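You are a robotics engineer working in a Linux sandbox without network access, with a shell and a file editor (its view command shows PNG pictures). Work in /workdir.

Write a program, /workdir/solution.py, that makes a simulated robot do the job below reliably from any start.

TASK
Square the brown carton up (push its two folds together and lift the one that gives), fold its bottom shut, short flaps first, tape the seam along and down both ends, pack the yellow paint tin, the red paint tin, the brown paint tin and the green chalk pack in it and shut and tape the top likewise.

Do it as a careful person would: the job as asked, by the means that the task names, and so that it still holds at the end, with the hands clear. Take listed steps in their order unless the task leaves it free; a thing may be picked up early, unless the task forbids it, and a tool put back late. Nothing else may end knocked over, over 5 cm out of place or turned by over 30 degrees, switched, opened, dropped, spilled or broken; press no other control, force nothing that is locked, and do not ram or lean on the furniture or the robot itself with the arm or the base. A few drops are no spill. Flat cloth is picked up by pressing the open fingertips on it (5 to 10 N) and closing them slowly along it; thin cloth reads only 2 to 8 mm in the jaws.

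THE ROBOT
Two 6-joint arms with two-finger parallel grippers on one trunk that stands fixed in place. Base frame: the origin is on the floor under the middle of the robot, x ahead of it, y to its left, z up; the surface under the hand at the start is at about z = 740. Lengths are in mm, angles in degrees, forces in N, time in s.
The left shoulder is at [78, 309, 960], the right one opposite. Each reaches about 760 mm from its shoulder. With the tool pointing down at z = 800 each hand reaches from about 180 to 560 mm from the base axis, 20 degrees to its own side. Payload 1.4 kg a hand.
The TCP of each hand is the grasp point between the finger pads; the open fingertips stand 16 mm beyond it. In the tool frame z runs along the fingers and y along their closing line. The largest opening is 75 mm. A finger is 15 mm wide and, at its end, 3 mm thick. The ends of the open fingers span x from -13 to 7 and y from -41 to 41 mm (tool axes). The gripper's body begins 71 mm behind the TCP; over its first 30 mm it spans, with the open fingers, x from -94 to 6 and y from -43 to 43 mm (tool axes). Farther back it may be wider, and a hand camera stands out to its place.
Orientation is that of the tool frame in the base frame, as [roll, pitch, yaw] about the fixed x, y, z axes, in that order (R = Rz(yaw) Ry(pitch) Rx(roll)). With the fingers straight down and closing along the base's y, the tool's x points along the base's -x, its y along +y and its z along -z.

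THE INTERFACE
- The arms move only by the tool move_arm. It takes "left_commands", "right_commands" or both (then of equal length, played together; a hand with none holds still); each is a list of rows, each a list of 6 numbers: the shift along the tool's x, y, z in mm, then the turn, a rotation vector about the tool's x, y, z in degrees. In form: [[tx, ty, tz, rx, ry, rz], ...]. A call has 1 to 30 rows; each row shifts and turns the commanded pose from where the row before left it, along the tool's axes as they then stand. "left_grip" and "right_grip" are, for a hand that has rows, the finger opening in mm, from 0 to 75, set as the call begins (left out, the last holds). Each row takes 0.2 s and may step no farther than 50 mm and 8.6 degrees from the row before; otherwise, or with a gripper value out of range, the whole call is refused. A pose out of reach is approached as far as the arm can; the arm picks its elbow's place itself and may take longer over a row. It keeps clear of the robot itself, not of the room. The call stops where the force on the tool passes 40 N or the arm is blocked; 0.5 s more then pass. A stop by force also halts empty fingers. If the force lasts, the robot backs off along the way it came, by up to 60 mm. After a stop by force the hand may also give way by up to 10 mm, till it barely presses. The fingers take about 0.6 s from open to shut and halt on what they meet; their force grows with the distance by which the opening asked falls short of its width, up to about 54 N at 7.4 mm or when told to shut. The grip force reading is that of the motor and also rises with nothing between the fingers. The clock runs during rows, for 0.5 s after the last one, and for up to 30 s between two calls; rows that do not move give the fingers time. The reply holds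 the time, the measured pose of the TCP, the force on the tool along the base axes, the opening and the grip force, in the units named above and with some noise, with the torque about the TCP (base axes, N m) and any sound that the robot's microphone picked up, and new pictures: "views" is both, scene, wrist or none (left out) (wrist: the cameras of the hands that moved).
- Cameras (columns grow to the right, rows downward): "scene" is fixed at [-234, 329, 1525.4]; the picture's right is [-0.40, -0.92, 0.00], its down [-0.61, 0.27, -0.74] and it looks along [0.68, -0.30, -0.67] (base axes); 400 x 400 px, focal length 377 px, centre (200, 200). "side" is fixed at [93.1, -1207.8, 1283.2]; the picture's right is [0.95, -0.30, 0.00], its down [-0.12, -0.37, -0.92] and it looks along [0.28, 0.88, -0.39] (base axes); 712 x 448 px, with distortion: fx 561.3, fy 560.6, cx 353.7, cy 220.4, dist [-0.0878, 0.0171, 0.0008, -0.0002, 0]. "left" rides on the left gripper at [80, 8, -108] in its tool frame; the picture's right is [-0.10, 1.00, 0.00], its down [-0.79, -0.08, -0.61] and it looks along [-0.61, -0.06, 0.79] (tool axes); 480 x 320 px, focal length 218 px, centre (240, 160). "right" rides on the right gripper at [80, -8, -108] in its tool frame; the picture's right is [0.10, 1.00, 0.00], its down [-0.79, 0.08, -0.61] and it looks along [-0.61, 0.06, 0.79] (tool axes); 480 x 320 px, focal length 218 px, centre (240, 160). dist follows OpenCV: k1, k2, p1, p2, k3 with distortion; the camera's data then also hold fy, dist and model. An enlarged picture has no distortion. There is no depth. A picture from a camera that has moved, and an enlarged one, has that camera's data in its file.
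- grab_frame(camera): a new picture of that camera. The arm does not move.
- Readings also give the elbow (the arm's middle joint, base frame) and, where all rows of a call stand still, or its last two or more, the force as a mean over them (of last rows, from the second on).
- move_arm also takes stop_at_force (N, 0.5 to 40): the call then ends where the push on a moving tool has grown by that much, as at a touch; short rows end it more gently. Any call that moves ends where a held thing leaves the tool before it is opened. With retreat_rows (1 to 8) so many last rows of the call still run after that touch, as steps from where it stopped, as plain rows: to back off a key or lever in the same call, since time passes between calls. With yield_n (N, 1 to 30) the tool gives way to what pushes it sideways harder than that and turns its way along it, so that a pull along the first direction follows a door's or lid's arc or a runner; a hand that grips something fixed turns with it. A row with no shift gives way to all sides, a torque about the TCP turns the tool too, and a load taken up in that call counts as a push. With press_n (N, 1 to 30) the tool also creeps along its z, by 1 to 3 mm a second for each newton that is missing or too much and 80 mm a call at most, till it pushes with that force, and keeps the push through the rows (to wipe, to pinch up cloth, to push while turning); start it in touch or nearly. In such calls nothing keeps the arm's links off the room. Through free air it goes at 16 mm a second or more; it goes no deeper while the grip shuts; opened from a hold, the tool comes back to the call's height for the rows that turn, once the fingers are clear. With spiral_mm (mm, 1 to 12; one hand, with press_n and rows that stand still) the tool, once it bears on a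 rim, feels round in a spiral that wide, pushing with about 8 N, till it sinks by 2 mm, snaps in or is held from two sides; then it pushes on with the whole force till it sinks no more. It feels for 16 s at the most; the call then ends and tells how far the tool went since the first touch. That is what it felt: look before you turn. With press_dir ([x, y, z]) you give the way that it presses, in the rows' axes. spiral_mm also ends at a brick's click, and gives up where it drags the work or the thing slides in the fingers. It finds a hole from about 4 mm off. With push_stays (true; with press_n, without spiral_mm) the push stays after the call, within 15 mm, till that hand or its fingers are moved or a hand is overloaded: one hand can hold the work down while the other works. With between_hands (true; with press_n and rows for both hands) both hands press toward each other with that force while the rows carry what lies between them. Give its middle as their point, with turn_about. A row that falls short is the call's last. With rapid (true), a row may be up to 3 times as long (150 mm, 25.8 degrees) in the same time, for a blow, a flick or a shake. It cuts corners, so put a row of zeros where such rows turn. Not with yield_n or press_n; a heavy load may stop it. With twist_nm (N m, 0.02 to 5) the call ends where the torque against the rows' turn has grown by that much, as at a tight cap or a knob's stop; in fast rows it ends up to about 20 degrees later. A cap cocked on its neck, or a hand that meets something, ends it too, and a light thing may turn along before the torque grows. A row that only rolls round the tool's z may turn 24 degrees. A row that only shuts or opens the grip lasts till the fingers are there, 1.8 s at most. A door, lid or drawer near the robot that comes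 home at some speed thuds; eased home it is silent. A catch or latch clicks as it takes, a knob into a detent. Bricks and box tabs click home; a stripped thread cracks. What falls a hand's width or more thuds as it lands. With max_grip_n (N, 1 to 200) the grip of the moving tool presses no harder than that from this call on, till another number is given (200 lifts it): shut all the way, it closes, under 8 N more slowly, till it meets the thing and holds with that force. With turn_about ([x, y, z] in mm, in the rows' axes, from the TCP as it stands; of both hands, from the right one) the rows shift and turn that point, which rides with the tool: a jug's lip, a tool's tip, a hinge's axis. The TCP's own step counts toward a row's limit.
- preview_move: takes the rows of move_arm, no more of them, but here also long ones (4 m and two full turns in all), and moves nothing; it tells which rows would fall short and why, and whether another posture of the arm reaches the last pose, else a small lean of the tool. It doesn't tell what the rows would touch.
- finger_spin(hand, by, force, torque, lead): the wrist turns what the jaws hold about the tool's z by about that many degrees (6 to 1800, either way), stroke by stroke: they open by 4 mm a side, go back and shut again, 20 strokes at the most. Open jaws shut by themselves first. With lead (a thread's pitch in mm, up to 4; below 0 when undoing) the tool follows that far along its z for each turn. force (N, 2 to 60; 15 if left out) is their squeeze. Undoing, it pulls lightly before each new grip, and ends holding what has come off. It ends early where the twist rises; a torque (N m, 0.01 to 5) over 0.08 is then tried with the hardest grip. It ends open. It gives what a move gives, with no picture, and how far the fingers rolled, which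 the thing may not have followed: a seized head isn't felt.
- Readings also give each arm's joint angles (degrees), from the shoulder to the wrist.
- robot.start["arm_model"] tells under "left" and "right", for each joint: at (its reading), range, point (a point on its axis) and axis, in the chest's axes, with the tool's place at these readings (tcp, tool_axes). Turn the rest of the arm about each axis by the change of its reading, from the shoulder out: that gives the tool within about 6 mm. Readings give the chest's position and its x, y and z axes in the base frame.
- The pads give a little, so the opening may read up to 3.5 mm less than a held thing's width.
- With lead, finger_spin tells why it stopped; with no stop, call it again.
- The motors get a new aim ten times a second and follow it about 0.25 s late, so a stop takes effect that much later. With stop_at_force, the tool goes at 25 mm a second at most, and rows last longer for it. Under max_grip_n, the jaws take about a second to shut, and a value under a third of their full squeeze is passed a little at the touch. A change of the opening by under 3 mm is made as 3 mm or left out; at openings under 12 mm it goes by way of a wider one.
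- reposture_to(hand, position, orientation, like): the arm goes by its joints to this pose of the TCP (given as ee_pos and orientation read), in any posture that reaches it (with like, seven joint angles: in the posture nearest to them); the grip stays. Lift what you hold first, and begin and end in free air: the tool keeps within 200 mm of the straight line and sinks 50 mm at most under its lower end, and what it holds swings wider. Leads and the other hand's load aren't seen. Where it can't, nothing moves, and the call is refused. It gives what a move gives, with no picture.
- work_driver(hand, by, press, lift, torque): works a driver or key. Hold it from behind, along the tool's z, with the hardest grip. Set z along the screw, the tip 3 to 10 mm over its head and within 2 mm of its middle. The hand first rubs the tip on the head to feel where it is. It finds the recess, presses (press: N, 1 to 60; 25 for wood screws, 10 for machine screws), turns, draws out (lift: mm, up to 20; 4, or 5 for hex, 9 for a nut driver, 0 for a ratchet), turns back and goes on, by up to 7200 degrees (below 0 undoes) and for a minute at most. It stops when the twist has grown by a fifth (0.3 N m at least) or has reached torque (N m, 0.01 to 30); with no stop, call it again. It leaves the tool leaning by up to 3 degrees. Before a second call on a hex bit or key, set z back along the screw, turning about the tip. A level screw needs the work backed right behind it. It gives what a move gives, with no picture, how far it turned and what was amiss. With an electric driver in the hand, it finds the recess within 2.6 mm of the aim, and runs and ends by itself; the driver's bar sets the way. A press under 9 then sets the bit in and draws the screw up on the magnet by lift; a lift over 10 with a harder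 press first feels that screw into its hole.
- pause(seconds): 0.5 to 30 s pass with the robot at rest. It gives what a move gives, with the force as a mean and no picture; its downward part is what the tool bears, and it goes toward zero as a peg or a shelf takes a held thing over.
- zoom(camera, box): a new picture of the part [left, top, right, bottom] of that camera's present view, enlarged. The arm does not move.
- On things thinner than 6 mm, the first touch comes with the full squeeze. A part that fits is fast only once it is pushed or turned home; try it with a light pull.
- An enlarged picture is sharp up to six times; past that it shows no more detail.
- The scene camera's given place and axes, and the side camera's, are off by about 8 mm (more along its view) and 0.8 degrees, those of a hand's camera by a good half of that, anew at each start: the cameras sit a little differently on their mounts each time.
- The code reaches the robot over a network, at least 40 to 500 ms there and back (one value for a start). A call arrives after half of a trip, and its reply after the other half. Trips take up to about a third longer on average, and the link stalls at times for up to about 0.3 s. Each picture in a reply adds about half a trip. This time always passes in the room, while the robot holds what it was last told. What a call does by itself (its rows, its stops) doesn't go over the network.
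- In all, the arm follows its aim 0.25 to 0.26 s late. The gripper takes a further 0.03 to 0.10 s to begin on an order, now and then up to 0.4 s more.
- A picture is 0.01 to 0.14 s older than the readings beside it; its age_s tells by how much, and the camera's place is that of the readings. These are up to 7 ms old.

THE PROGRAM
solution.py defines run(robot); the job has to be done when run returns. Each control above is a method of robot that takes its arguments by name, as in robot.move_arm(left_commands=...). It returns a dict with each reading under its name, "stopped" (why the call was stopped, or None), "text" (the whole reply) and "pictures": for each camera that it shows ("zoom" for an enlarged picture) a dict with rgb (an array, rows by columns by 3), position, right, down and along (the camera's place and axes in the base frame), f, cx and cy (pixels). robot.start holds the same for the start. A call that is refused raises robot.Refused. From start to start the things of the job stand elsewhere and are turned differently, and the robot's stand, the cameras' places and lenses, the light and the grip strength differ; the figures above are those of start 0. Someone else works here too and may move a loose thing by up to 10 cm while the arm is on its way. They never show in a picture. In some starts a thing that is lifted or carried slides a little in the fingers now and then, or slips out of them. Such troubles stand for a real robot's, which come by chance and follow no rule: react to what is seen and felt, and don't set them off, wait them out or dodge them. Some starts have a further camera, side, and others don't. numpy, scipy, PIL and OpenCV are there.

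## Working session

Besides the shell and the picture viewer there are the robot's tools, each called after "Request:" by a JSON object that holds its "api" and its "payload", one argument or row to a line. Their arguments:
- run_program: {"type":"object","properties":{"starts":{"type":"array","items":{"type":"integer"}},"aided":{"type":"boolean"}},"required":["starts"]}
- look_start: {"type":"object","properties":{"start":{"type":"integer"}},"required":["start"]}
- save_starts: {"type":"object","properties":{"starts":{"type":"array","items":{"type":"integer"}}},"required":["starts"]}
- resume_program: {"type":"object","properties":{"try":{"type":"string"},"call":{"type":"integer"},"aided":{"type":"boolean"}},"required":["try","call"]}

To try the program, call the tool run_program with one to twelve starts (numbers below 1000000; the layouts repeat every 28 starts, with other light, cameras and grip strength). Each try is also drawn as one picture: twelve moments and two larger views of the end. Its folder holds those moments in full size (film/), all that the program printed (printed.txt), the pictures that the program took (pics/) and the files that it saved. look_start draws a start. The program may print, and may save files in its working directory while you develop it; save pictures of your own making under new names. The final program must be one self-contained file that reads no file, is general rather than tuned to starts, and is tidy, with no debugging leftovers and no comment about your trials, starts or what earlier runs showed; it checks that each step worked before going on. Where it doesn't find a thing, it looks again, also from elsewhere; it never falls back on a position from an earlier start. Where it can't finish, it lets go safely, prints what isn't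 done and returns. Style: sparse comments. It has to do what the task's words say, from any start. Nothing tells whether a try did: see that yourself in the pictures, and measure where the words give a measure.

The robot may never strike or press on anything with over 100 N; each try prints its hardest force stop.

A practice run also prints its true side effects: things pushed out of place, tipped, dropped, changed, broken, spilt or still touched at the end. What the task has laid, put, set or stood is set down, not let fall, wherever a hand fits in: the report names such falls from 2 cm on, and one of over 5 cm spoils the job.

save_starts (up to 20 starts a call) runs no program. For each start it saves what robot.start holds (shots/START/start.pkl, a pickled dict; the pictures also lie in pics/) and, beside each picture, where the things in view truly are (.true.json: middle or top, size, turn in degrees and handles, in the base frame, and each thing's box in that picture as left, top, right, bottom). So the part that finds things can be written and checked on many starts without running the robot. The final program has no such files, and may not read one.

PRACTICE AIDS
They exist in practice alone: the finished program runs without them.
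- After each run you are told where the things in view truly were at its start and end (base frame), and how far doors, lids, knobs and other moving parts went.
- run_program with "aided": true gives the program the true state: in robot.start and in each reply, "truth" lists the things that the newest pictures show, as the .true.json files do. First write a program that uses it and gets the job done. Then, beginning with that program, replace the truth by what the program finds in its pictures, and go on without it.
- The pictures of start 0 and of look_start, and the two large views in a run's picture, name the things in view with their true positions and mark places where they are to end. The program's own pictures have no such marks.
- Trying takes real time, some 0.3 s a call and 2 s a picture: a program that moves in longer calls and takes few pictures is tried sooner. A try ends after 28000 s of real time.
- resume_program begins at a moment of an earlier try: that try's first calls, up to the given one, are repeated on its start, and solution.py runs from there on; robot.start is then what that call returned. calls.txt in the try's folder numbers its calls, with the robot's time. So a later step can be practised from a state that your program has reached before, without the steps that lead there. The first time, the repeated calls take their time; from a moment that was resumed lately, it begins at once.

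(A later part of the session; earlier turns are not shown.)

```bash
cd /workdir; cat src/30_poses.py src/40_job.py
```

```text
# ---------------------------------------------------------------- grips

GOODS = {'yellow': 'yellow paint tin', 'red': 'red paint tin', 'brown': 'brown paint tin', 'green': 'green chalk pack'}
SLOTS = {'yellow': (38, -1), 'red': (-38, 1), 'brown': (38, 1), 'green': (-38, -1)}
SIZES = {'yellow': (50, 50, 38), 'red': (50, 50, 38), 'brown': (50, 50, 38), 'green': (75, 45, 26), 'gun': (320, 20, 58)}
STRAIGHT, CLOSED = (0, 0, 0, 0), (90, 90, 90, 90)

# The tape gun lies on its side, the roll over its frame's origin. It tapes with the handle held the other way round.
ROLLER, GUN_MIDDLE, GUN_WEIGHT = V(105, -63, 29), V(-10, -10, 29), 4.7
GUN = V(*[(28 * cos(a), 28 * sin(a), 29, 32) for a in range(0, 360, 60)],
        *[(x, -24, 29, 20) for x in (-70, -100, -130, -160, -178)], (*ROLLER, 26), (70, -46, 29, 26))
TAPING = Pose((-82, -24, 29), Ry(-15) @ Rz(180) @ DOWN)
BEND = 19 * np.pi / 2
TAPE_END = 97 + BEND + 45


def block_of(name, spot):
    if name == 'leaflet':
        return Block(level(*spot) @ SHEET @ Pose((0, 148, -60)), 212, 150, 62)
    if name == 'gun':
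        return Block(level(*spot) @ Pose((-32, -20, 28)), 160, 64, 28)
    return Block(level(*spot) @ Pose(UP * SIZES[name] / 2), *V(*SIZES[name]) / 2)


def balls_of(name, grip):
    """A held thing's balls in the tool frame."""
    balls = GUN if name == 'gun' else V(*[(x, 0, SIZES[name][2] / 2, 24) for x in V(-1, 1) * (SIZES[name][0] / 2 - 20)])
    return np.c_[grip.inverse()(balls[:, :3]), balls[:, 3]]


def carrying(name, heading, tilt):
    """A grip, in the thing's frame, to set it elsewhere."""
    if name == 'gun':
        return Pose((-85, -24, 29), hand(heading, tilt))
    point = Rz(heading) @ V(5 * sin(tilt), 0, 20 if name == 'green' else 28)
    return place(point, hand(heading, tilt), V(-3, 0, 10 if name == 'green' else 7))


def packing(name, heading):
    """A shallow grip that keeps the camera over the flaps when the thing stands in the carton."""
    return place(V(0, 0, SIZES[name][2] - 2), hand(heading, -8), V(-12 if name == 'green' else -3, 0, 8))


def in_slot(carton, name, inset, z):
    u, s = SLOTS[name]
    R = Rz(carton.yaw) @ Ry(-np.interp(z, (140, 225), (0, 18))) @ hand(-90 * s, -8)
    return place(level(*carton.spot)(u, s * (41 - inset), z), R, V(-3, 0, 8))


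def pressing(flat, side, u, v, tilt, z=7, force=0):
    """Shut fingertips on the flat carton, pointing away from their shoulder."""
    point = level(*flat.spot)(u, v, z)
    return place(point, hand(atan(point[1] - 300 * SIDE[side], point[0] - 60), tilt), V(4, 0, 16)).pushing(-force * UP)


def at_fold(flat, side, u, z, inward=0, down=0, lean=30):
    """Shut fingertips at one fold of the flat carton; u counts from the middle of the wall that stays down."""
    s, frame = SIDE[side], level(*flat.spot)
    pose = frame @ place(V(u - 70, 0, z), Ry(-s * lean) @ hand(90, 0), TIP if s > 0 else EDGE)
    return pose.pushing(frame.R @ V(s * inward, 0, -down))


def raising(flat, hinge, angle, share=1, out=0):
    """The right hand on the rising fold, with the push that keeps it from slipping off."""
    angles = (0, 12, 25, 40, 60, 95, 105, 120, 160)
    inward = share * np.interp(angle, angles, (24, 24, 14, 9, 6, 4.5, 3.2, 2, 1))
    down = share * np.interp(angle, angles, (0, 1.8, 2.6, 2.7, 2.8, 3.5, 6, 6, 5))
    return at_fold(flat, 'right', hinge[0] + 140 * cos(angle) - inward / 3 + out, hinge[1] + 140 * sin(angle), inward, down)


def backing(flat, angle, share=1):
    """The left hand at the fold that stays down."""
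    return at_fold(flat, 'left', -106, 2, share * np.interp(angle, (12, 40, 95, 105), (24, 9, 4, 0)),
                   np.interp(angle, (12, 60), (8, 3)), np.interp(angle, (40, 100), (30, 48)))


def long_hinge(carton, s):
    return carton.rim @ Pose(s * V(70 * cos(carton.shear), 1.7 + 70 * sin(carton.shear), 0))


def pinch(carton, s, along, lean, bend=0, flip=1):
    """A grip on the long flap at side s, bent inward by bend, with the fingers leaning along it."""
    y, z = V(0, flip, 0), -V(sin(lean), 0, cos(lean))
    return long_hinge(carton, s) @ Pose((0, 0, 0), Rx(s * bend)) @ Pose((along, 0, 54), np.c_[np.cross(y, z), y, z])


def steadying(carton, side):
    """A hold on the long flap about which the other hand's push on a short flap turns the walls toward square."""
    return pinch(carton, -SIDE[side], -60 * SIDE[side], -48 * SIDE[side], flip=SIDE[side])


def standing_up(lying, spot, share):
    """The left hand that tips the lying carton onto its far end by the upper flap."""
    carton = lying.at(lying.spot + share * (spot - lying.spot), roll=90 * share - 90)
    grip = pinch(carton, 1, -50, -45, np.interp(share, (0, 1 / 3, 1), (-25, -8, -7)))
    return grip.moved(0, 0, np.interp(share, (0, 0.22, 1), (0, 20, 30)))


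def on_short_flap(rim, side, angle, out=0, force=0):
    s = -SIDE[side]
    normal = rim.R @ V(s * cos(angle), 0, sin(angle))
    R = rim.R @ hand(90 + 90 * s, np.interp(angle, (90, 130, 165), (35, 22, 5)))
    hinge = V(s * 100, -s * np.interp(angle, (40, 90), (20, 0)), -3.5)
    point = rim(hinge + V(-s * sin(angle), 0, cos(angle)) * np.interp(angle, (0, 90, 140), (58, 54, 50)))
    return place(point + normal * (3.5 + 10 * abs(normal @ R[:, 0]) + out), R, PAD).pushing(-force * normal)


def on_both_short_flaps(carton, s, z, force=0):
    n, tilt = (-35, 12) if s > 0 else (-8, 8)
    return (carton.rim @ place(V(0, n, z), hand(90, np.interp(z, (25, 90), (tilt, 25))), PAD)).pushing(-force * UP)


def bending(carton, s, angle):
    """The left hand on a long flap, with the crease's moment and a push that keeps the carton down."""
    pose, hinge = pinch(carton, s, -86, -83, angle), long_hinge(carton, s)
    pose = pose.pushing(-3 * min(1, angle / 10 + 0.3) * UP, pose.inverse()(hinge(-86, 0, 0)))
    return pose.twisting(0.28 * s * min(1, angle / 25) * hinge.R[:, 0])


def on_both_long_flaps(carton, z, force=0):
    return (carton.rim @ place(V(-72, 0, z), hand(0, 42), V(5, 0, 16))).pushing(-force * UP)


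def beside_seam(carton, z, force=0, brace=0):
    pose = place(carton.rim(0, 52, z), Rz(carton.yaw + 28) @ hand(-90, 50) @ Rz(-90), PAD)
    return pose.pushing(-force * UP - brace * carton.rim.R[:, 0])


def astride(frame, side, splay, pitch, at, half=103.5, out=0, force=0):
    """Shut fingers against the wall that faces their arm, tipped onto the corner that doesn't slip."""
    s = SIDE[side]
    along, inward = V(0, sin(pitch), cos(pitch)), V(s, 0, 0)
    y, z = s * (sin(splay) * along - cos(splay) * inward), cos(splay) * along + sin(splay) * inward
    pose = frame @ place(V(-s * (half + 2 + out), *at), np.c_[np.cross(y, z), y, z] @ Ry(-6), PAD)
    return pose.pushing(force * s * frame.R[:, 0], PAD)


def track(distance):
    """The roller's middle at a distance along the tape from the middle of the seam, and the surface's normal and run."""
    end, past = -np.sign(distance), abs(distance) - 97
    angle = end * 90 * np.clip(past / BEND, 0, 1)
    normal = V(sin(angle), 0, cos(angle))
    return V(end * min(abs(distance), 97), 0, -3.5 - max(0, past - BEND)) + 19 * normal, normal, V(-cos(angle), 0, sin(angle))


def distance_on_track(point):
    u, z = abs(point[0]) - 97, point[2] + 3.5
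    return -np.sign(point[0]) * (97 + (u if u < min(0, z) else BEND - z if z < 0 else BEND * atan(u, z) / 90))


def rolling(rim, point, lean, grip=TAPING):
    return rim @ place(point, Ry(-lean) @ V([0, 1, 0], [0, 0, -1], [-1, 0, 0]), ROLLER) @ grip


def gun_lean(distance):
    return np.interp(distance, (-35, 82, 95), (0, 52, 58))


# ---------------------------------------------------------------- looking and moving things

def resting(side):
    return Pose((300, 400 * SIDE[side], 1040), hand(0, 10))


def between(a, b, count=None):
    count = count or int(np.linalg.norm((b.spot - a.spot) / (18, 18, 7))) + 3
    return [a.at(a.spot + k * (b.spot - a.spot), roll=a.roll + k * (b.roll - a.roll)) for k in np.linspace(0, 1, count)]


class Bench(Body):
    def __init__(self, robot):
        super().__init__(robot)
        self.blocks = {'stand': Block(Pose((20, 0, 860)), 150, 420, 35), 'unseen': Block(level(500, 0), 400, 700, 70),
                       'leaflet': Block(level(586, 0, -90) @ SHEET @ Pose((0, 148, -60)), 700, 150, 62)}
        self.spots, self.grips, self.views, self.expected = {}, {}, [], []
        self.table = self.carton = self.gun_home = None
        self.rng = np.random.default_rng(1)

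    def note(self, name, spot):
        self.spots[name], self.blocks[name] = V(*spot), block_of(name, spot)

    def note_carton(self, carton):
        self.carton, self.blocks['carton'], self.expected = carton, carton.block, []

    def rest(self, *sides):
        for side in sides or SIDE:
            arm = self.arms[side]
            if arm.width < 70 or np.abs(arm.joints(resting(side)) - arm.q).max() > 3:
                self.travel(side, resting(side), 75)
            if arm.adrift:
                self.anchor(side)

    def on_table(self, points):
        return np.array([cv2.pointPolygonTest(self.table, (float(p[0]), float(p[1])), True) for p in points])

    def clearance(self, block, *ignore):
        balls = block.balls
        return min(other.gap(balls) for name, other in self.blocks.items() if name not in ignore)

    def footing(self, carton):
        """How well the carton is on the table and clear of the things; a corner may stand out over the edge."""
        half = V(103.5, 73.5 * sin(carton.shear), 50.5)
        corners, middles = carton.frame(half * V(*product((-1, 1), repeat=3))), carton.frame(half * np.r_[np.eye(3), -np.eye(3)])
        return min(self.on_table(corners).min() / 2 + 20, self.on_table(middles).min() / 2 + 4,
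                   self.clearance(carton.block, 'carton') / 2)

    def snap(self, side):
        return View(self.robot.grab_frame(camera=side)['pictures'][side], self.arms[side])

    def view(self, side, point, heading, distance=400, slant=40):
        """A picture of a point from about this direction."""
        arm, gap = self.arms[side], self.gap(side, 75)

        def pose(x):
            R = hand(x[0], x[1]) @ Rz(x[2])
            return place(point - x[3] * R[:, 2], R @ Ry(21), arm.mount.p)

        def margins(x):
            q = arm.joints(pose(x))
            yield slack(q)
            yield gap(q) / 3

        x, margin = nearest(margins, (heading, slant, 0, distance), (10, 7, 35, 35), (4, 3, 3, 3))
        if margin < 2:
            return []
        self.travel(side, pose(x), 75, rest=2)
        return [self.snap(side)]

    def study(self, side, point, count):
        """Pictures of a point from postures that differ as widely as they can."""
        arm, gap, rng, found = self.arms[side], self.gap(side, 75), self.rng, []
        for _ in range(2500):
            R = hand(rng.uniform(-100, 100), rng.uniform(-20, 60)) @ Rz(rng.uniform(-110, 110))
            sight = R @ V(-sin(25), 0, cos(25))
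            if sight[2] < -0.55:
                q = arm.joints(place(point - sight * rng.uniform(240, 430), R, arm.mount.p))
                found += [q] * bool(slack(q) > 8 and gap(q) > 30)
        chosen, views = [arm.q], []
        for _ in range(min(count, len(found))):
            chosen.append(found[np.linalg.norm(V(*found)[:, None] - V(*chosen), axis=2).min(1).argmax()])
        del chosen[0]
        while chosen:
            with suppress(Trouble):
                self.travel(side, arm.true(chosen.pop(np.abs(V(*chosen) - arm.q).max(1).argmin())), 75, rest=2)
                views.append(self.snap(side))
        self.rest(side)
        return views

    def glances(self):
        """Pictures of the whole table from high above it."""
        views = []
        for side, s in SIDE.items():
            for pose in (resting(side), Pose((400, 280 * s, 1120), hand(0, 28)),
                         Pose((350, 240 * s, 1080), hand(-10 * s, 18) @ Rz(80 * s))):
                self.travel(side, pose, 75, rest=2)
                views.append(self.snap(side))
            self.rest(side)
        return views

    def calibrate(self, views, flat, count):
        """Calibrates the arms on the flat carton, by these pictures and so many more from each hand."""
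        for side in SIDE:
            views += self.study(side, V(*flat[:2], TABLE), count)
        flat, seen = fit_arms(views, flat)
        self.report('calibrate', flat, seen, views=views)  #DEV
        for arm in self.arms.values():
            arm.aim = arm.true(arm.q_aim)
        if seen < 0.8:
            raise Trouble('the flat carton does not look as it should')
        self.note_carton(Carton(*flat[:2], wrap(flat[2] + 180 * turned_round(views, flat) + 90) - 90))

    def survey(self):
        """Finds the table and all that stands on it."""
        views = self.glances()
        flat = find_flat(views)
        if flat is None:
            for side, s in SIDE.items():
                views += self.study(side, V(450, 150 * s, TABLE), 3)
            flat = find_flat(views)
        if flat is None:
            raise Trouble('the flat carton is not to be seen')
        self.calibrate(views, flat, 5)
        self.table = find_table(views, V(*flat[:2], TABLE))
        leaflet = find_leaflet(views)
        if leaflet is None:
            leaflet = find_leaflet(views + [view for side in SIDE for view in self.study(side, V(650, -150, TABLE), 2)])
        if leaflet is not None:
            self.note('leaflet', leaflet)
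        for name in ('gun', *GOODS):
            self.locate(name, views)
        del self.blocks['unseen']
        self.report('survey', self.spots)  #DEV

    def search(self, name, views):
        spots = grid((200, 820), (-750, 550), 10)
        spots = spots[self.on_table(spots) > 0]
        for other in {'gun', 'leaflet', 'carton'} & set(self.blocks) - {name}:
            block = self.blocks[other]
            spots = spots[(np.abs(block.pose.inverse()(spots + 30 * UP)) > block.half + 5).any(1)]
        if name == 'gun':
            spots = around(hunt(views, 'red', drum(25, [55], 60), drum(58, [55], 45), spots)[1], 10, 10)
        return find_thing(views, name, spots)

    def locate(self, name, views=()):
        """Finds a thing in these pictures, or else in new ones from ever more places."""
        side = 'right' if name == 'gun' else 'left'
        views, s = list(views), SIDE[side]
        places = [(side, 450, 350 * s), (side, 600, 120 * s), (side, 330, 100 * s), (side, 550, 550 * s),
                  (OTHER[side], 450, -200 * s)]
        if name in self.spots:
            places.insert(0, (side, *self.spots[name][:2]))
        while True:
            spot = self.search(name, views) if views else None
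            if spot is not None:
                return self.note(name, spot)
            if not places:
                raise Trouble(f'the {GOODS.get(name, "tape gun")} is not to be seen')
            eye, x, y = places.pop(0)
            views += self.view(eye, V(x, y, TABLE), atan(y - 300 * SIDE[eye], x - 60), 350, 20)
< truncated lines 322-366 >
...n not be picked up')

    def still_there(self, side, name):
        old, view = self.spots[name], self.snap(side)
        spot = find_thing([view], name, around(old, 20, 5), old)
        self.report('close', name, old, spot, views=[view])  #DEV
        if spot is None or np.hypot(*spot[:2] - old[:2]) > 20 or abs(spot[2] - old[2]) > 25:
            return False
        self.note(name, spot)
        return True

    def lift(self, side, name, grip):
        arm, pose = self.arms[side], level(*self.spots[name]) @ grip
        self.move(**{side: pose @ Pose((0, 0, -14))}, step=10)
        self.settle(side, within=1)
        self.move(**{side: pose}, step=7)
        self.grip(side, 0)
        if self.holds(side, name):
            if grip is TAPING:
                grip = find_grip(self.snap(side), grip, (6, 3, 6, 0.001))
            arm.held, self.grips[side] = balls_of(name, grip), (name, grip)
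            arm.load = (GUN_WEIGHT, grip.inverse()(GUN_MIDDLE)) if name == 'gun' else None
            try:
                self.move(**{side: [pose.moved(0, 0, 15), pose.moved(0, 0, 48)]}, step=12, rest=3)
            except Trouble:
                pass
            if self.holds(side, name):
                del self.blocks[name]
                return True
        self.report('missed', name, arm.width)  #DEV
        self.empty(side)
        self.grip(side, 75)
        return False

    def holds(self, side, name):
        return abs(self.arms[side].width - SIZES[name][1]) < 7

    def empty(self, side):
        self.arms[side].load, self.arms[side].held = None, NOTHING
        self.grips.pop(side, None)

    def put(self, side, spot):
        name, grip = self.grips[side]
        pose = level(*spot) @ grip
        self.travel(side, pose.moved(0, 0, 48))
        self.move(**{side: pose.moved(0, 0, 10)}, step=15)
        self.settle(side, within=1)
        self.move(**{side: pose}, step=4)
        self.empty(side)
        self.note(name, spot)
        self.move(**{side: pose})
        self.grip(side, 75)
        self.move(**{side: [pose @ Pose((0, 0, -30)), pose.moved(0, 0, 30) @ Pose((0, 0, -50))]}, rest=2)
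        if not self.still_there(side, name):
            self.locate(name)

    def let_go(self):
        """Stops pushing, puts back what the hands hold, frees them and takes them out of the way."""
        with suppress(Trouble):
            self.move(self.left.pose, self.right.pose)
        for side, arm in self.arms.items():
            name = self.grips.get(side, [None])[0]
            if name is None or not self.holds(side, name):
                self.empty(side)
                with suppress(Trouble):
                    self.grip(side, min(arm.width + 12, 75))
                    if self.gap(side)(arm.q) < 25:
                        self.move(**{side: (arm.aim @ Pose((0, 0, -40))).moved(0, 0, 30)}, step=12)
                    self.rest(side)
        for side, (name, _) in list(self.grips.items()):
            self.put(side, self.spots[name])
        self.rest()

    def best_grip(self, name):
        """The left hand's most comfortable grip on one of the goods, and its margin."""
        spot = self.spots[name]
        bearing = atan(spot[1] - 300, spot[0] - 60) - spot[2]
        centre, steps, counts = (bearing, 20), (15, 5), (4, 7)
        if name == 'green':
            centre, steps, counts = (bearing - wrap(bearing, 180), 20), (10, 5), (1, 7)
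        x, margin = nearest(lambda x: self.reach('left', name, spot, carrying(name, *x)), centre, steps, counts)
        return carrying(name, *x), margin

    def packing_grip(self, name, spot):
        headings = (0, 180) if name == 'green' else V(0, -20, 20, -40, 40) - spot[2]
        return best_of((packing(name, heading) for heading in headings),
                       lambda grip: [10, *self.reach('left', name, spot, grip)])

    def parking(self, name, spot):
        """The margins of a spot at which one of the goods can wait."""
        yield (self.on_table([spot])[0] - 25) / 3
        yield (self.clearance(block_of(name, spot), name) - 15) / 2
        yield self.packing_grip(name, spot)[1]

    def rake(self, name):
        """Draws a thing nearer that lies too far for a grip, with the fingertips pressed on its top."""
        x, y = self.spots[name][:2]
        top = level(x, y, atan(y - 300, x - 60), TABLE + SIZES[name][2])

        def at(out, z, force=0, tilt=None):
            return (top @ place(V(out, 0, z), hand(0, tilt or lean), V(4, 0, 16))).pushing(-force * UP)

        lean = best_of(range(30, 61, 3), lambda tilt: (10, *(self.room(name, left=(at(5, z, 0, tilt), SHUT)) for z in (0, 50))))[0]
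        self.travel('left', at(5, 50), 14, ignore=[name])
        self.move(left=at(5, 15), step=12)
        self.settle('left', within=2)
        self.move(left=[at(5, 0, 6), at(-120, 0, 6).pushing(-2 * top.R[:, 0]), at(-120, 0), at(-120, 60)], step=8)
        self.note(name, (*top(-120, 0, 0)[:2], self.spots[name][2]))
        self.locate(name)

    def park(self, name):
        """Sets one of the goods down on the left, out of the way and in easy reach."""
        def choose():
            grip, margin = self.best_grip(name)
            return grip if margin > (0 if name == 'green' else -6) else None

        for _ in range(3):
            if self.pick('left', name, choose):
                break
            self.rake(name)
        else:
            raise Trouble(f'the {GOODS[name]} is out of reach')
        grip = self.grips['left'][1]
        heading = atan(grip.R[1, 1], grip.R[0, 1]) - 90

        def margins(spot):
            yield 8 + spot[1] / 300
            yield from self.parking(name, spot)
            yield from self.reach('left', name, spot, grip)

        spots = product(range(440, 279, -20), range(520, 259, -20), (0, -30, 30, -55, 55))
        self.put('left', best_of((V(x, y, wrap(yaw - heading)) for y, x, yaw in spots), margins)[0])

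    def clear_table(self):
        while True:
            waiting = [name for name in GOODS if self.spots[name][1] < 265]
            if not waiting:
                return self.rest('left')
            self.park(max(waiting, key=lambda name: self.best_grip(name)[1] - self.spots[name][0] / 200))

    def shift_gun(self, spot):
        """Lays the tape gun down at another spot. Its first place is kept as the arm's posture, which no calibration alters."""
        def margins(x):
            for end in (self.spots['gun'], spot):
                yield from self.reach('right', 'gun', end, carrying('gun', 0, x[0]))

        self.pick('right', 'gun', lambda: carrying('gun', 0, nearest(margins, [25], [5], [4])[0][0]))
        grip = self.grips['right'][1]
        self.gun_home = self.gun_home or (self.right.joints(level(*self.spots['gun']) @ grip), grip)
        self.put('right', spot)
        self.rest('right')

    def station(self, margins, nominal, enough=5, **state):
        """The spot near the nominal one with the most room for a step, and whether the carton is as well off where it is."""
        def all_margins(spot):
            carton = self.carton.at(spot, **state)
            yield self.footing(carton)
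            yield from margins(carton)

        steps = (15, 30, 6)
        spot, margin = nearest(all_margins, nominal, steps, (7, 7, 4))
        off = np.linalg.norm((self.carton.spot - spot) / steps)
        here = min(10, *all_margins(self.carton.spot))
        self.report('station', margins.__name__, spot, margin, here)  #DEV
        return spot, off < 0.3 or off < 2.5 and here > min(margin - 2.5, enough)

    def bring(self, margins, nominal):
        """Brings the carton to where a step has room."""
        for enough in (5, 5, 3, 2, 1, 0):
            spot, fine = self.station(margins, nominal, enough)
            if fine:
                return self.carton
            limp = max(self.carton.upper + self.carton.lower) < 50
            self.expected = [self.carton.at(spot)]
            (self.slide if self.carton.roll == -90 else self.tow if limp else self.drag)(self.carton.at(spot))
            self.look()
        raise Trouble('the carton does not get to where there is room')

    def sweep(self, a, b):
        return min(self.footing(carton) for carton in between(a, b, 7)[1:])

    def slide(self, goal):
        """Slides the flat carton under the fingertips of both hands, by a detour if it needs one."""
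        start = self.carton
        way = between(start, goal)
        if self.sweep(start, goal) < min(4, self.footing(start), self.footing(goal)) - 1:
            spot, _ = nearest(lambda x: (self.sweep(start, start.at(x)), self.sweep(start.at(x), goal)),
                              (start.spot + goal.spot) / 2, (30, 40, (goal.yaw - start.yaw) / 2), (3, 2, 1))
            way = between(start, start.at(spot)) + between(start.at(spot), goal)[1:]
        moments = (start, 7), (goal, 7), (way[len(way) // 2], 7), (start, 50), (goal, 50)

        def room(**holds):
            return (self.room(**{h: (pressing(carton, h, *holds[h], z), SHUT) for h in holds}) for carton, z in moments)

        @lru_cache(None)
        def best_hold(side, point):
            return best_of([(*point, tilt) for tilt in (10, 0, 20, 30, 38, 45)], lambda hold: [12, *room(**{side: hold})])

        def margins(points):
            yield np.hypot(*np.subtract(*points)) / 10 - 12
            yield from (best_hold(h, point)[1] for h, point in zip(SIDE, points))
            yield from room(**{h: best_hold(h, point)[0] for h, point in zip(SIDE, points)})

        points, margin = best_of(product(product((-110, 110, -55, 55, -145, 145), (0, -45, 45, -90, 90)), repeat=2), margins)
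        holds = {h: best_hold(h, point)[0] for h, point in zip(SIDE, points)}
        self.report('slide', [c.spot for c in (start, way[len(way) // 2], goal)], holds, margin)  #DEV

        def both(carton, z, force=0):
            return {h: pressing(carton, h, *holds[h], z, force) for h in SIDE}

        for side, pose in both(start, 50).items():
            self.travel(side, pose, 0)
        self.move(**both(start, 20), step=15)
        self.move(**both(start, 7, 6), step=6)
        pulls = dict.fromkeys(SIDE, np.zeros(3))
        for carton in way[1:] + [goal] * 2:
            self.move(**{h: aim.pushing(pulls[h]) for h, aim in both(carton, 7, 6).items()}, step=12, swing=4)
            for h, arm in self.arms.items():
                pulls[h] = np.clip(pulls[h] + (0.15, 0.15, 0) * (arm.aim(TIP) - arm.pose(TIP)), -5, 5)
        for z, force in ((7, 2), (50, 0)):
            self.move(**both(goal, z, force), step=12)

    def pinch_flap(self, side, pose, approach, opening):
        self.travel(side, pose @ Pose((0, 0, -approach)), opening)
        self.move(**{side: pose}, step=15)
        self.grip(side, 0)
        self.check_pinch(side)

    def check_pinch(self, side):
        self.report('pinch', side, self.arms[side].width)  #DEV
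        if not 1 < self.arms[side].width < 9:
            raise Trouble('the flap is not between the fingers')

    def let_flap_go(self, side, opening, retreat):
        self.grip(side, opening)
        self.move(**{side: self.arms[side].aim @ Pose((0, 0, -retreat))})

    def tow(self, goal):
        """Takes the standing carton along by a long flap, as a squeeze would flatten it while its flaps are straight."""
        way = between(self.carton, goal)
        side, _ = best_of(SIDE, lambda h: (self.room(**{h: (steadying(c, h), SHUT)}) for c in way))
        self.pinch_flap(side, steadying(self.carton, side), 65, 60)
        self.move(**{side: [steadying(c, side).moved(0, 0, 6) for c in way] + [steadying(goal, side)]}, step=15, swing=4)
        self.let_flap_go(side, 40, 70)

    def carry(self, frames, holds, half, force, trims=0):
        """Takes the carton through these frames between the two hands, and trims off what friction holds it back."""
        def both(frames, out=0, force=0):
            return {h: [astride(frame, h, *holds[h], half, out, force) for frame in frames] for h in SIDE}

        def lags(frame):
            return V(*[(arm.aim(PAD) - arm.pose(PAD)) @ frame.R[:, 1] for arm in self.arms.values()])

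        for side, (pose,) in both(frames[:1], 25).items():
            self.travel(side, pose, 0)
        self.settle(*SIDE, within=3)
        self.move(**both(frames[:1], 4), step=8)
        self.move(**both(frames[:1], 0, force))
        first, pulls, last = lags(frames[0]), np.zeros(2), both(frames[-1:], 0, force)
        self.move(**both(frames[1:], 0, force), step=12, swing=4)
        for _ in range(trims):
            self.report('lags', first, lags(frames[-1]), pulls)  #DEV
            pulls = np.clip(pulls + 0.2 * (lags(frames[-1]) - first), -4, 4)
            self.move(*[last[h][0].pushing(pull * frames[-1].R[:, 1], PAD) for h, pull in zip(SIDE, pulls)])
        self.move(**both(frames[-1:], 3))
        self.move(**both(frames[-1:], 25), step=8)

    def astride_room(self, carton, side, pose):
        arm = self.arms[side]
        q = arm.joints(pose)
        if slack(q) < 0:
            return slack(q)
        balls = arm.balls(q, SHUT)
        return min(self.room(**{side: (pose, SHUT)}), height(balls) / 1.5, 1.5 * carton.block.gap(balls[balls[:, 3] > 10]))

    def drag(self, goal):
        """Drags the carton between both hands toward the goal, halfway if one hold can't do it all."""
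        start = self.carton
        walls = ((0, 103.5), (-90, 73.5))[:1 if start.roll else 2]
        at = (0, 78 if start.roll or min(start.lower) > 80 else 106)
        holds = list(product((35, 45, 55), range(120, 241, 15)))

        @lru_cache(None)
        def rooms(carton):
            return np.array([[[min(self.astride_room(carton, side, astride(level(*carton.spot + (0, 0, yaw)), side, *hold, at, half, out))
                                   for out in (0, 25)) for hold in holds] for side in SIDE] for yaw, half in walls])

        def leg(a, b):
            return min(np.minimum(rooms(a), rooms(b)).max(2).min(1).max(), self.sweep(a, b) + 4)

        def legs(spot):
            yield 10 * np.linalg.norm((spot - start.spot) / (25, 25, 8))
            yield self.footing(start.at(spot))
            yield leg(start, start.at(spot))
            yield leg(start.at(spot), goal)

        if leg(start, goal) < 5:
            spot, margin = nearest(legs, (max(start.x, goal.x) - 40, -30, -48), (25, 50, 8), (2, 2, 1), 8)
            if margin > leg(start, goal) + 2:
                goal = start.at(spot)
                self.expected = [goal]
        way = between(start, goal, 5)
        table = np.min([rooms(carton) for carton in way[::2]], axis=0)
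        k = table.max(2).min(1).argmax()
        self.report('drag', start.spot, goal.spot, walls[k], [holds[row.argmax()] for row in table[k]], table[k].max(1))  #DEV
        self.carry([level(*carton.spot + (0, 0, walls[k][0])) for carton in way],
                   {side: (*holds[row.argmax()], at) for side, row in zip(SIDE, table[k])}, walls[k][1], 8, 3)
```

```bash
cd /workdir; sed -n 160,215p src/40_job.py; cat src/50_steps.py src/60_run.py
```

```text
            if not places:
                raise Trouble(f'the {GOODS.get(name, "tape gun")} is not to be seen')
            eye, x, y = places.pop(0)
            views += self.view(eye, V(x, y, TABLE), atan(y - 300 * SIDE[eye], x - 60), 350, 20)
            if eye != side:
                self.rest(eye)

    def look(self):
        """Finds the carton, in the state that the last move was to bring about or in the one before."""
        guesses, self.views = self.expected + [self.carton], []
        self.blocks['carton'] = guesses[0].block
        self.rest()
        for swing in (45, 10):
            for side, s in SIDE.items():
                self.views += self.view(side, guesses[0].block.pose.p, -swing * s)
                self.rest(side)
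            carton, seen = max((find_carton(self.views, guess) for guess in guesses), key=lambda found: found[1])
            self.report('look', carton, seen, views=self.views, guesses=guesses)  #DEV
            if seen > 0.75:
                break
        if seen < 0.5:
            raise Trouble('the carton is not to be made out')
        self.note_carton(carton)
        return carton

    def reach(self, side, name, spot, grip):
        """The margins of a grip on a thing at this spot."""
        pose = level(*spot) @ grip
        for pose in (pose, pose @ Pose((0, 0, -65)), pose.moved(0, 0, 50)):
            yield self.room(name, **{side: (pose, OPEN)})
        balls = self.arms[side].balls(self.arms[side].joints(level(*spot) @ grip), OPEN[-len(PALM):])
        yield height(balls) / 2
        yield self.blocks['carton'].gap(balls) / 2

    def pick(self, side, name, choose):
        """Lifts a thing by the grip that choose gives, if it gives one. It is looked at again from close by."""
        for _ in range(6):
            grip = choose()
            if grip is None:
                return False
            above = level(*self.spots[name]) @ grip @ Pose((0, 0, -65))
            self.travel(side, above, 75, ignore=[name], rest=2)
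            if self.still_there(side, name):
                self.move(**{side: level(*self.spots[name]) @ grip @ Pose((0, 0, -30))}, step=15, rest=2)
                if self.still_there(side, name) and self.lift(side, name, grip):
                    return True
            self.move(**{side: above, side + '_grip': 75})
            self.locate(name)
        raise Trouble(f'the {GOODS.get(name, "tape gun")} can not be picked up')

    def still_there(self, side, name):
        old, view = self.spots[name], self.snap(side)
        spot = find_thing([view], name, around(old, 20, 5), old)
        self.report('close', name, old, spot, views=[view])  #DEV
        if spot is None or np.hypot(*spot[:2] - old[:2]) > 20 or abs(spot[2] - old[2]) > 25:
            return False


# ---------------------------------------------------------------- the job

# Where the carton best stands for each step (x, y, yaw), as far as the table and the things on it allow.
SQUARING_SPOT, SHORT_FLAPS_SPOT, LONG_FLAPS_SPOT = (440, -120, -90), (405, 0, -90), (480, -120, -85)
TAPING_SPOT, TURNING_SPOT, PACKING_SPOT = (460, -60, -28), (415, 0, -90), (400, 10, -42)


def sheared(lying, shear):
    """The lying carton opened to another angle over the wall that stays down."""
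    return lying.at((*level(*lying.spot)(70 * (cos(shear) - cos(lying.shear)), 0, 0)[:2], lying.yaw), shear=shear)


class Roller:
    """Leads the tape gun's roller along the carton, learning where the surface is from how the arm gives."""

    def __init__(self, bench, rim):
        self.bench, self.rim, self.grip = bench, rim, bench.grips['right'][1]
        self.shift, self.pull, self.got, self.heard = np.zeros(3), 0.0, -TAPE_END, ''

    def pose(self, distance, lean, force, out=0):
        point, normal, run = track(distance)
        pose = rolling(self.rim, point + self.shift + normal * (out - force), lean, self.grip)
        return pose.pushing(self.rim.R @ (self.pull * run - force * normal), self.grip.inverse()(ROLLER))

    def roll(self, distance, force, lean=None, left=None):
        """Returns how far the roller stays behind. Where it has sprung ahead, it is not led back over the tape."""
        distance = np.clip(self.got - 12, distance, TAPE_END)
        lean = gun_lean(distance) if lean is None else lean
        self.bench.move(left, self.pose(distance, lean, force), step=6, swing=3)
        self.heard += str(self.bench.reply.get('heard'))
        point = (self.rim.inverse() @ self.bench.right.pose @ self.grip.inverse())(ROLLER) - self.shift * (1, 0, 1)
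        got = self.got = distance_on_track(point)
        on_track, normal, _ = track(got)
        above = (point - on_track) @ normal + force
        self.bench.report('roll', V(distance, lean, force), V(distance - got, above, point[1], self.pull), self.shift, self.bench.reply.get('heard', ''))  #DEV
        if not -80 < distance - got < 45 or abs(above) > 30:
            raise Trouble('the roller has left the carton')
        self.pull = np.clip(self.pull + 0.08 * (distance - got), -1, 4 if force > 3 else 1.2)
        self.shift = self.shift + normal * above * (force > 3) - V(0, 0.5 * point[1], 0)
        return distance - got

    def round_edge(self, *distances):
        for distance in distances:
            behind = self.roll(distance, 1.5)
        for _ in range(6):
            if behind < 3:
                return
            self.shift += min(behind / 4, 5) * track(distances[-1])[1]
            behind = self.roll(distances[-1], 1.5)
        raise Trouble('the roller does not get round the edge')


class Job(Bench):
    def make_room(self):
        if 'unseen' in self.blocks:
            self.rest()
            self.survey()
        self.park_gun()
        self.clear_table()
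        self.bring(self.squaring_room, SQUARING_SPOT)
        self.calibrate(self.glances(), self.carton.spot, 9)

    def park_gun(self):
        """Has the tape gun lie out of the way, turned so that it can be taken for taping."""
        def spot(x):
            return V(*place(V(*x[:2], 0), Rz(x[2]), TAPING.p).p[:2], x[2])

        def margins(spot):
            yield (self.on_table([spot])[0] - 30) / 3
            yield self.clearance(block_of('gun', spot), 'gun') / 2
            for grip in (TAPING, carrying('gun', 0, 25)):
                yield from self.reach('right', 'gun', spot, grip)

        x, margin = nearest(lambda x: margins(spot(x)), (340, -630, 50), (20, 30, 6), (7, 5, 3))
        here = self.spots['gun'][:3]
        if np.hypot(*(here - spot(x))[:2]) > 70 or min(margins(here)) < min(2, margin - 3):
            self.shift_gun(spot(x))

    def return_gun(self):
        if self.gun_home:
            posture, grip = self.gun_home
            home = self.right.true(posture) @ grip.inverse()
            spot = V(*home.p[:2], atan(home.R[1, 0], home.R[0, 0]))
            self.shift_gun(spot)
            if np.hypot(*self.spots['gun'][:2] - spot[:2]) > 20 or abs(wrap(self.spots['gun'][2] - spot[2])) > 12:
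                raise Trouble('the tape gun is not at its place')

    def squaring_room(self, carton):
        flat = sheared(carton, FLAT)
        yield self.room(left=(backing(flat, 0), SHUT), right=(at_fold(flat, 'right', 255, 0), SHUT))
        yield self.room(left=(backing(flat, 100), SHUT), right=(raising(flat, (100, 6), 100), SHUT))
        yield self.room(left=(at_fold(flat, 'left', -114, 70), SHUT), right=(at_fold(flat, 'right', 255, 70), SHUT)) + 3
        yield self.room(left=(at_fold(flat, 'left', -150, 50, lean=48), SHUT)) + 6
        yield self.room(right=(raising(flat, (100, 6), 157), SHUT))
        yield self.room(left=(standing_up(sheared(flat, 100), flat.spot, 0) @ Pose((0, 0, -55)), OPEN)) + 6

    def square(self):
        if self.carton.shear < 55:
            self.push_folds(self.bring(self.squaring_room, SQUARING_SPOT))
            if self.look().shear < 55:
                raise Trouble('the carton does not stay open')

    def push_folds(self, carton):
        flat, first = sheared(carton, FLAT), carton.shear
        hinge = self.feel_for_fold(flat, first)

        def push(angles, share=1):
            """Returns how much farther apart the fingertips are than the folds should be."""
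            self.move([backing(flat, a, share) for a in angles], [raising(flat, hinge, a, share) for a in angles], step=12)
            span = np.linalg.norm(self.left.pose(TIP) - self.right.pose(EDGE))
            self.report('span', angles[-1], span - np.hypot(193 + 140 * cos(angles[-1]), 140 * sin(angles[-1])))  #DEV
            return span - np.hypot(193 + 140 * cos(angles[-1]), 140 * sin(angles[-1]))

        self.expected = [sheared(flat, shear) for shear in (85, 50, 25)]
        if abs(push([first], 0.3)) > 16:
            raise Trouble('the fingers are not on the folds')
        way = np.linspace(first, first + 36, 10)
        if push(way) > 10:
            push(way[::-1])
            raise Trouble('the fold does not give')
        push(np.arange(way[-1] + 4, 106, 4))
        self.move([at_fold(flat, 'left', -130, 10, lean=50), at_fold(flat, 'left', -150, 50, lean=48)])
        self.rest('left')
        self.move(right=[raising(flat, hinge, a) for a in range(109, 158, 4)], step=12)
        self.move(right=[raising(flat, hinge, a, max(0, (a - 100) / 57), max(0, 100 - a)) for a in range(150, 74, -5)])
        self.move(right=raising(flat, hinge, 75, 0, 65).moved(0, 0, 20))

    def feel_for_fold(self, flat, angle):
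        """Sets the fingertips on the folds, the right one level with the crease: pushed above or below it, nothing gives."""
        def swung(z, by):
            return self.right.true(self.right.joints(at_fold(flat, 'right', 82 + 140 * cos(angle), z)) - (by, 0, 0, 0, 0, 0))

        self.travel('left', at_fold(flat, 'left', -114, 70), 0)
        self.travel('right', at_fold(flat, 'right', 255, 70), 0)
        self.move(at_fold(flat, 'left', -113, 12), at_fold(flat, 'right', 254, 12), step=15)
        self.settle(*SIDE, within=2)
        self.move(at_fold(flat, 'left', -108, 2, 0, 8), at_fold(flat, 'right', 254, 0, 0, 4), step=5)
        z = crease = self.right.pose(EDGE)[2] - TABLE + 3 + 140 * sin(angle)
        for _ in range(8):
            self.move(right=[swung(z - 5, 5)] + [swung(z, by) for by in range(5, -1, -1)], step=7)
            miss = self.right.pose(EDGE)[2] - TABLE - crease
            self.report('fold', z, miss)  #DEV
            if abs(miss) < 1.4:
                return 82, z - 140 * sin(angle)
            self.move(right=swung(z, 5), step=10)
            z -= 0.6 * miss
        raise Trouble('the fingertip does not meet the crease')

    def short_flaps_room(self, carton):
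        for side in SIDE:
            for angle, out in ((0, 55), (90, 0), (130, 0), (165, 0)):
                yield self.room(**{side: (on_short_flap(carton.rim, side, angle, out), SHUT),
                                   OTHER[side]: (steadying(carton, OTHER[side]), SHUT)})
            yield self.room(**{side: (steadying(carton, side) @ Pose((0, 0, -65)), OPEN)})

    def standing_room(self, carton):
        for share in (1, 0.7):
            yield self.room(left=(standing_up(self.carton, carton.spot, share), SHUT))
        yield from self.short_flaps_room(carton)

    def stand_up(self):
        if self.carton.roll == 0:
            return
        lying = replace(self.carton, upper=STRAIGHT, lower=STRAIGHT)
        spot, _ = self.station(self.standing_room, SHORT_FLAPS_SPOT, roll=0)
        grip = pinch(lying, 1, -50, -45, -28)
        self.travel('left', grip.moved(0, 0, -22) @ Pose((0, 0, -55)), 70)
        self.move(left=grip.moved(0, 0, -22), step=12)
        self.move(left=[grip.moved(0, 0, -12)] * 4, left_grip=0)
        self.check_pinch('left')
        standing = lying.at(spot, roll=0)
        self.expected = [standing]
        self.move(left=[standing_up(lying, spot, share) for share in np.linspace(0, 1, 19)[1:]])
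        self.move(left=[pinch(standing, 1, -50, -45, bend) for bend in (-7, 0)], step=8, swing=3)
        self.let_flap_go('left', 40, 60)
        if self.look().roll != 0:
            raise Trouble('the carton does not stand up')

    def fold(self, flap, angle, crease, room, spot):
        """Creases a flap so that it stays at about this angle."""
        if self.carton.upper[flap] < angle / 2:
            carton = self.bring(room, spot)
            self.expected = [replace(carton, upper=carton.upper[:flap] + (angle,) + carton.upper[flap + 1:])]
            crease(carton)
            if self.look().upper[flap] < angle / 2:
                raise Trouble('the flap does not stay folded')

    def fold_short_flaps(self):
        for side in ('right', 'left'):
            self.fold(2 + SIDE[side], 74, partial(self.crease_short_flap, side), self.short_flaps_room, SHORT_FLAPS_SPOT)

    def crease_short_flap(self, side, carton):
        """Bends a short flap deep into the carton, so that it stays about level, while the other hand holds on."""
        s, arm, holder = -SIDE[side], self.arms[side], self.arms[OTHER[side]]
        self.pinch_flap(holder.side, steadying(carton, holder.side), 65, 60)
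        held, first = holder.aim, holder.pose.p
        rim = square = carton.rim @ Pose(-s * V(70 * cos(carton.shear), 70 * sin(carton.shear) - 70, 0))
        self.travel(side, on_short_flap(rim, side, 0, 30 + max(0, 82 * cos(carton.shear))), 60)
        self.settle(side)
        angles, force = [-14, -14, -14], 2
        for _ in range(20):
            aim = min(angles[-1] + (14 if angles[-1] < 40 else 20), 168)
            normal = rim.R @ V(s * cos(aim), 0, sin(aim))
            self.move(**{side: on_short_flap(rim, side, aim, 0, force), side + '_grip': 60 * (max(angles) < 45),
                         holder.side: held.pushing(force * normal * (1, 1, 0), np.zeros(3))}, step=12)
            rim = square.moved((holder.pose.p - first) * (1, 1, 0))
            lag = arm.pose(PAD) - arm.aim(PAD)
            point = rim.inverse()(arm.pose(PAD) - normal * (3.5 + 10 * abs(normal @ arm.aim.R[:, 0])))
            angles.append(wrap(atan(100 - s * point[0], point[2] + 3.5) - 90) + 90)
            force = np.clip(force + 0.2 * lag @ normal, 0, 12)
            self.probe(aim, angles[-1], force)  #DEV
            if angles[-1] > 152 or force > 11 and angles[-1] - angles[-3] < 3:
                break
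        self.report('short', side, V(*angles[3:]), force)  #DEV
        way = [on_short_flap(rim, side, a) for a in (150, 135, 120, 100, 85) if a < angles[-1] or a == 85]
        self.move(**{side: way + [way[-1].moved(0, 0, 90)], holder.side: held}, step=15)
        self.let_flap_go(holder.side, 40, 70)
        if angles[-1] > 60:
            self.expected = [replace(self.expected[0], x=rim.p[0], y=rim.p[1], shear=np.clip(carton.shear, 87, 93))]

    def long_flaps_room(self, carton):
        for s in (1, -1):
            keeper = on_both_short_flaps(carton, s, -4), OPEN
            yield self.room(left=(bending(carton, s, 0) @ Pose((0, 0, -50)), SHUT), right=(on_both_short_flaps(carton, s, 90), OPEN))
            yield self.room(left=(bending(carton, s, 40), SHUT), right=keeper)
            yield self.room(left=(bending(carton, s, 82), SHUT))

    def fold_long_flaps(self):
        for s in (1, -1):
            self.fold(1 + s, 40, partial(self.crease_long_flap, s), self.long_flaps_room, LONG_FLAPS_SPOT)

    def crease_long_flap(self, s, carton):
        """Rolls a long flap down over the short ones, which the right hand keeps down till it covers them."""
        covered = 44 if s > 0 else 32
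        self.travel('right', on_both_short_flaps(carton, s, 85), 75)
        self.move(right=on_both_short_flaps(carton, s, 60), step=15)
        self.settle('right')
        self.move(right=[on_both_short_flaps(carton, s, 20), on_both_short_flaps(carton, s, -4, 4)], step=6)
        self.pinch_flap('left', pinch(carton, s, -86, -83), 50, 45)
        self.move(left=[bending(carton, s, a) for a in np.linspace(0, covered, 7)[1:]], step=10, swing=4)
        self.move(right=[on_both_short_flaps(carton, s, z) for z in (20, 90)], step=15)
        self.move(left=[bending(carton, s, a) for a in np.linspace(covered, 82, 7)[1:]], step=10, swing=4)
        self.check_pinch('left')
        self.note_carton(self.expected[0])
        self.move(left=[bending(carton, s, a) for a in (70, 60, 50)] + [pinch(carton, s, -86, -83, 42)], step=10, swing=4)
        self.let_flap_go('left', 20, 50)

    def taping_room(self, carton):
        gun = np.vstack([hand_balls(20), balls_of('gun', TAPING)])
        first, second = (on_both_long_flaps(carton, 3), hand_balls(45)), (beside_seam(carton, 4), SHUT)
        for distance, left in ((-TAPE_END, first), (-110, first), (-35, first), (82, second), (125, second), (TAPE_END, second)):
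            point, normal, _ = track(distance)
            out = 25 * (abs(distance) == TAPE_END)
            yield self.room('gun', left=left, right=(rolling(carton.rim, point + out * normal, gun_lean(distance)), gun))
        yield self.room('gun', left=second, right=(rolling(carton.rim, point + out * normal, 28), gun))
        yield self.room(left=(on_both_long_flaps(carton, 80), OPEN))

    def tape(self):
        self.park_gun()
        carton = self.bring(self.taping_room, TAPING_SPOT)
        self.pick('right', 'gun', lambda: TAPING)
        self.run_tape(carton)
        self.rest('left')
        self.put('right', self.spots['gun'])
        carton = self.look()
        views = self.views + self.view('right', carton.rim(103, 0, -25), carton.yaw + 135, 200, 45)
        self.rest()
        shown = list(tape_shown(views, carton.rim))
        self.report('tape', shown, carton, views=views)  #DEV
        if min(carton.upper) < 80 or any(share < 0.7 for share in shown if share is not None):
            raise Trouble('the tape does not lie along the seam and down both ends')

    def run_tape(self, carton):
        roller = Roller(self, carton.rim)
        self.travel('right', roller.pose(-TAPE_END, 0, 0, 29))
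        self.settle('right')
        roller.grip = find_grip(self.snap('right'), roller.grip, (3, 1, 1, 10))
        self.grips['right'] = 'gun', roller.grip
        if min(slack(self.right.joints(roller.pose(d, gun_lean(d), 0))) for d in (-TAPE_END, -120, TAPE_END)) < -1:
            raise Trouble('the tape gun has slipped too far in the hand')
        self.travel('left', on_both_long_flaps(carton, 80), 75)
        self.settle('left')
        presses = [(42, 3, 75), (25, 9, 60), (12, 11, 45)] if min(carton.upper) < 80 else [(12, 0, 45)]
        for z, force, opening in presses + [(3, 12, 45)]:
            self.move(left=on_both_long_flaps(carton, z, force), left_grip=opening, step=5)
        self.move(right=roller.pose(-TAPE_END, 0, 0, 4), step=5)
        self.settle('right')
        roller.roll(-TAPE_END, 7)
        roller.pull = 0.8
        for distance in (10, 20, 30, 38):
            roller.roll(distance - TAPE_END, 7)
        if 'rip' not in roller.heard:
            raise Trouble('the tape does not take hold')
        roller.round_edge(-130, -120, -110, -100, -88)
        for distance in (-88, -76, -63, -50, -35):
            roller.roll(distance, 7)
        away = on_both_long_flaps(carton, 20)
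        self.move(left=[on_both_long_flaps(carton, 4), away, away.moved(carton.rim.R @ V(-100, 60, 50))])
        self.expected = [replace(carton, upper=CLOSED)]
        self.blocks['carton'] = self.expected[0].block
        self.travel('left', Pose((330, 330, 1000), hand(-30, 30)), 0)
        for distance in (-20, -5, 10, 25, 40, 55, 70, 82):
            roller.roll(distance, 7)
        self.travel('left', beside_seam(carton, 35))
        self.settle('left')
        self.move(left=[beside_seam(carton, 8), beside_seam(carton, 4, 18)], step=8)
        roller.roll(90, 7)
        roller.round_edge(95, 105, 115, 125, 137)
        roller.shift[2] = 0
        for distance in (137, 146, 155, 164, TAPE_END):
            roller.roll(distance, 6, left=beside_seam(carton, 4, 18, 4))
        for lean in range(52, 27, -6):
            roller.roll(TAPE_END, 5, lean)
            if 'snap' in str(self.reply.get('heard')):
                break
        roller.pull = 0
        self.move(beside_seam(carton, 4, 18), roller.pose(TAPE_END, lean, 0, 20), step=5)
        self.move([beside_seam(carton, 4), beside_seam(carton, 35)], roller.pose(TAPE_END, lean, 0, 25).moved(0, 0, 70), step=10)

    def tipping(self, carton, spot):
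        """The hold and the frames that tip the carton away from the robot by a quarter turn."""
        way = between(carton, carton.at(spot, roll=carton.roll + 90), 7)
        hold = (54, 118, (-28, -12)) if carton.roll == 0 else (54, 30, (-22, -28))
        return hold, way, [carton.frame] + [c.frame.moved(0, 0, 15) for c in way] + [way[-1].frame]

    def turning_room(self, carton):
        for roll in range(int(carton.roll), 91, 90):
            hold, way, frames = self.tipping(replace(carton, roll=roll), carton.spot)
            for carton_, frame, out in zip(way[::3], frames[::4], (25, 0, 25)):
                yield self.footing(carton_) + 3
                for side in SIDE:
                    pose = astride(frame, side, *hold, out=out)
                    yield self.room(**{side: (pose, SHUT)})

    def turn_over(self):
        while self.carton.roll < 180:
            carton = self.bring(self.turning_room, TURNING_SPOT)
            hold, way, frames = self.tipping(carton, self.station(self.turning_room, TURNING_SPOT)[0])
            self.expected = way[-1:]
            self.carry(frames, dict.fromkeys(SIDE, hold), 103.5, 10)
            if self.look().roll == carton.roll:
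                raise Trouble('the carton does not turn over')
        self.note_carton(replace(self.carton, roll=0, upper=STRAIGHT, lower=CLOSED, shear=180 - self.carton.shear))

    def packing_room(self, carton):
        for name in GOODS:
            for inset, z in ((16, 225), (0, 150), (0, 35)):
                yield self.room(left=(in_slot(carton, name, inset, z), OPEN))

    def pack(self, name):
        if name not in self.blocks:
            if self.shows_inside(name):
                return self.rest()
            self.locate(name)
        self.set_in(name)
        if not self.shows_inside(name):
            raise Trouble(f'the {GOODS[name]} is not in the carton')
        self.look()

    def set_in(self, name):
        def choose():
            grip, margin = self.packing_grip(name, self.spots[name])
            return grip if margin > 2 else None

        carton = self.bring(self.packing_room, PACKING_SPOT)
        if not self.pick('left', name, choose):
            self.park(name)
            if not self.pick('left', name, choose):
                raise Trouble(f'the {GOODS[name]} can not be taken for packing')
        floor = SIZES[name][2] + 5
        self.travel('left', in_slot(carton, name, 16, 225))
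        self.move(left=[in_slot(carton, name, *at) for at in ((16, 185), (0, 150), (0, floor + 50))], step=15)
        self.settle('left')
        self.move(left=[in_slot(carton, name, 0, floor + z) for z in (16, 0)], step=6)
        self.report('packed', name, self.left.pose.p - self.left.aim.p, self.left.width)  #DEV
        self.empty('left')
        self.grip('left', self.left.width + 10)
        self.move(left=[in_slot(carton, name, *at) for at in ((0, 140), (11, 205))], step=20)

    def shows_inside(self, name):
        """Looks into the carton from above each slot in turn, till a thing's colour shows there."""
        spots = level(*self.carton.spot)(slab(range(-80, 81, 5), range(-50, 51, 5), [SIZES[name][2] + 7]))
        for slot in sorted(SLOTS, key=lambda other: other != name):
            self.travel('left', in_slot(self.carton, slot, 16, 225), 75, rest=2)
            views = [self.snap('left')]
            shown = colour_at(views, name, spots[:, None] + drum(9, [0], 60))[0].mean(1).max()
            self.report('inside', name, self.carton, shown, views=views)  #DEV
            if shown > (0.65 if name == 'brown' else 0.3):
                return True
        return False

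    def do(self, step):
        """Runs a step; after a mishap, lets go, looks and runs it again from where things stand."""
        for left in (3, 2, 1, 0):
            try:
                if left < 3 and self.carton:
                    self.look()
                return step()
            except Exception:
                self.report('TROUBLE', repr(sys.exc_info()[1]))  #DEV
                with suppress(Exception):
                    self.let_go()
                if not left:
                    raise

    def steps(self):
        return [('make room', self.make_room), ('square the carton up', self.square), ('stand it on its top', self.stand_up),
                ("fold the bottom's short flaps", self.fold_short_flaps), ("fold the bottom's long flaps", self.fold_long_flaps),
                ('tape the bottom', self.tape), ('turn the carton over', self.turn_over),
                *[(f'pack the {GOODS[name]}', partial(self.pack, name)) for name in GOODS],
                ("fold the top's short flaps", self.fold_short_flaps), ("fold the top's long flaps", self.fold_long_flaps),
                ('tape the top', self.tape), ('put the tape gun back', self.return_gun)]


def run(robot):
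    job = Job(robot)
    steps = job.steps()
    for i, (_, step) in enumerate(steps):
        try:
            job.do(step)
        except Exception as trouble:
            left = [name for name, _ in steps[i:]]
            if step != job.return_gun:
                with suppress(Exception):
                    job.do(job.return_gun)
                    left.pop()
            print(f'Stopped: {trouble}. Not done: {"; ".join(left)}.')
            return
    print('The carton is packed and taped shut.')
```

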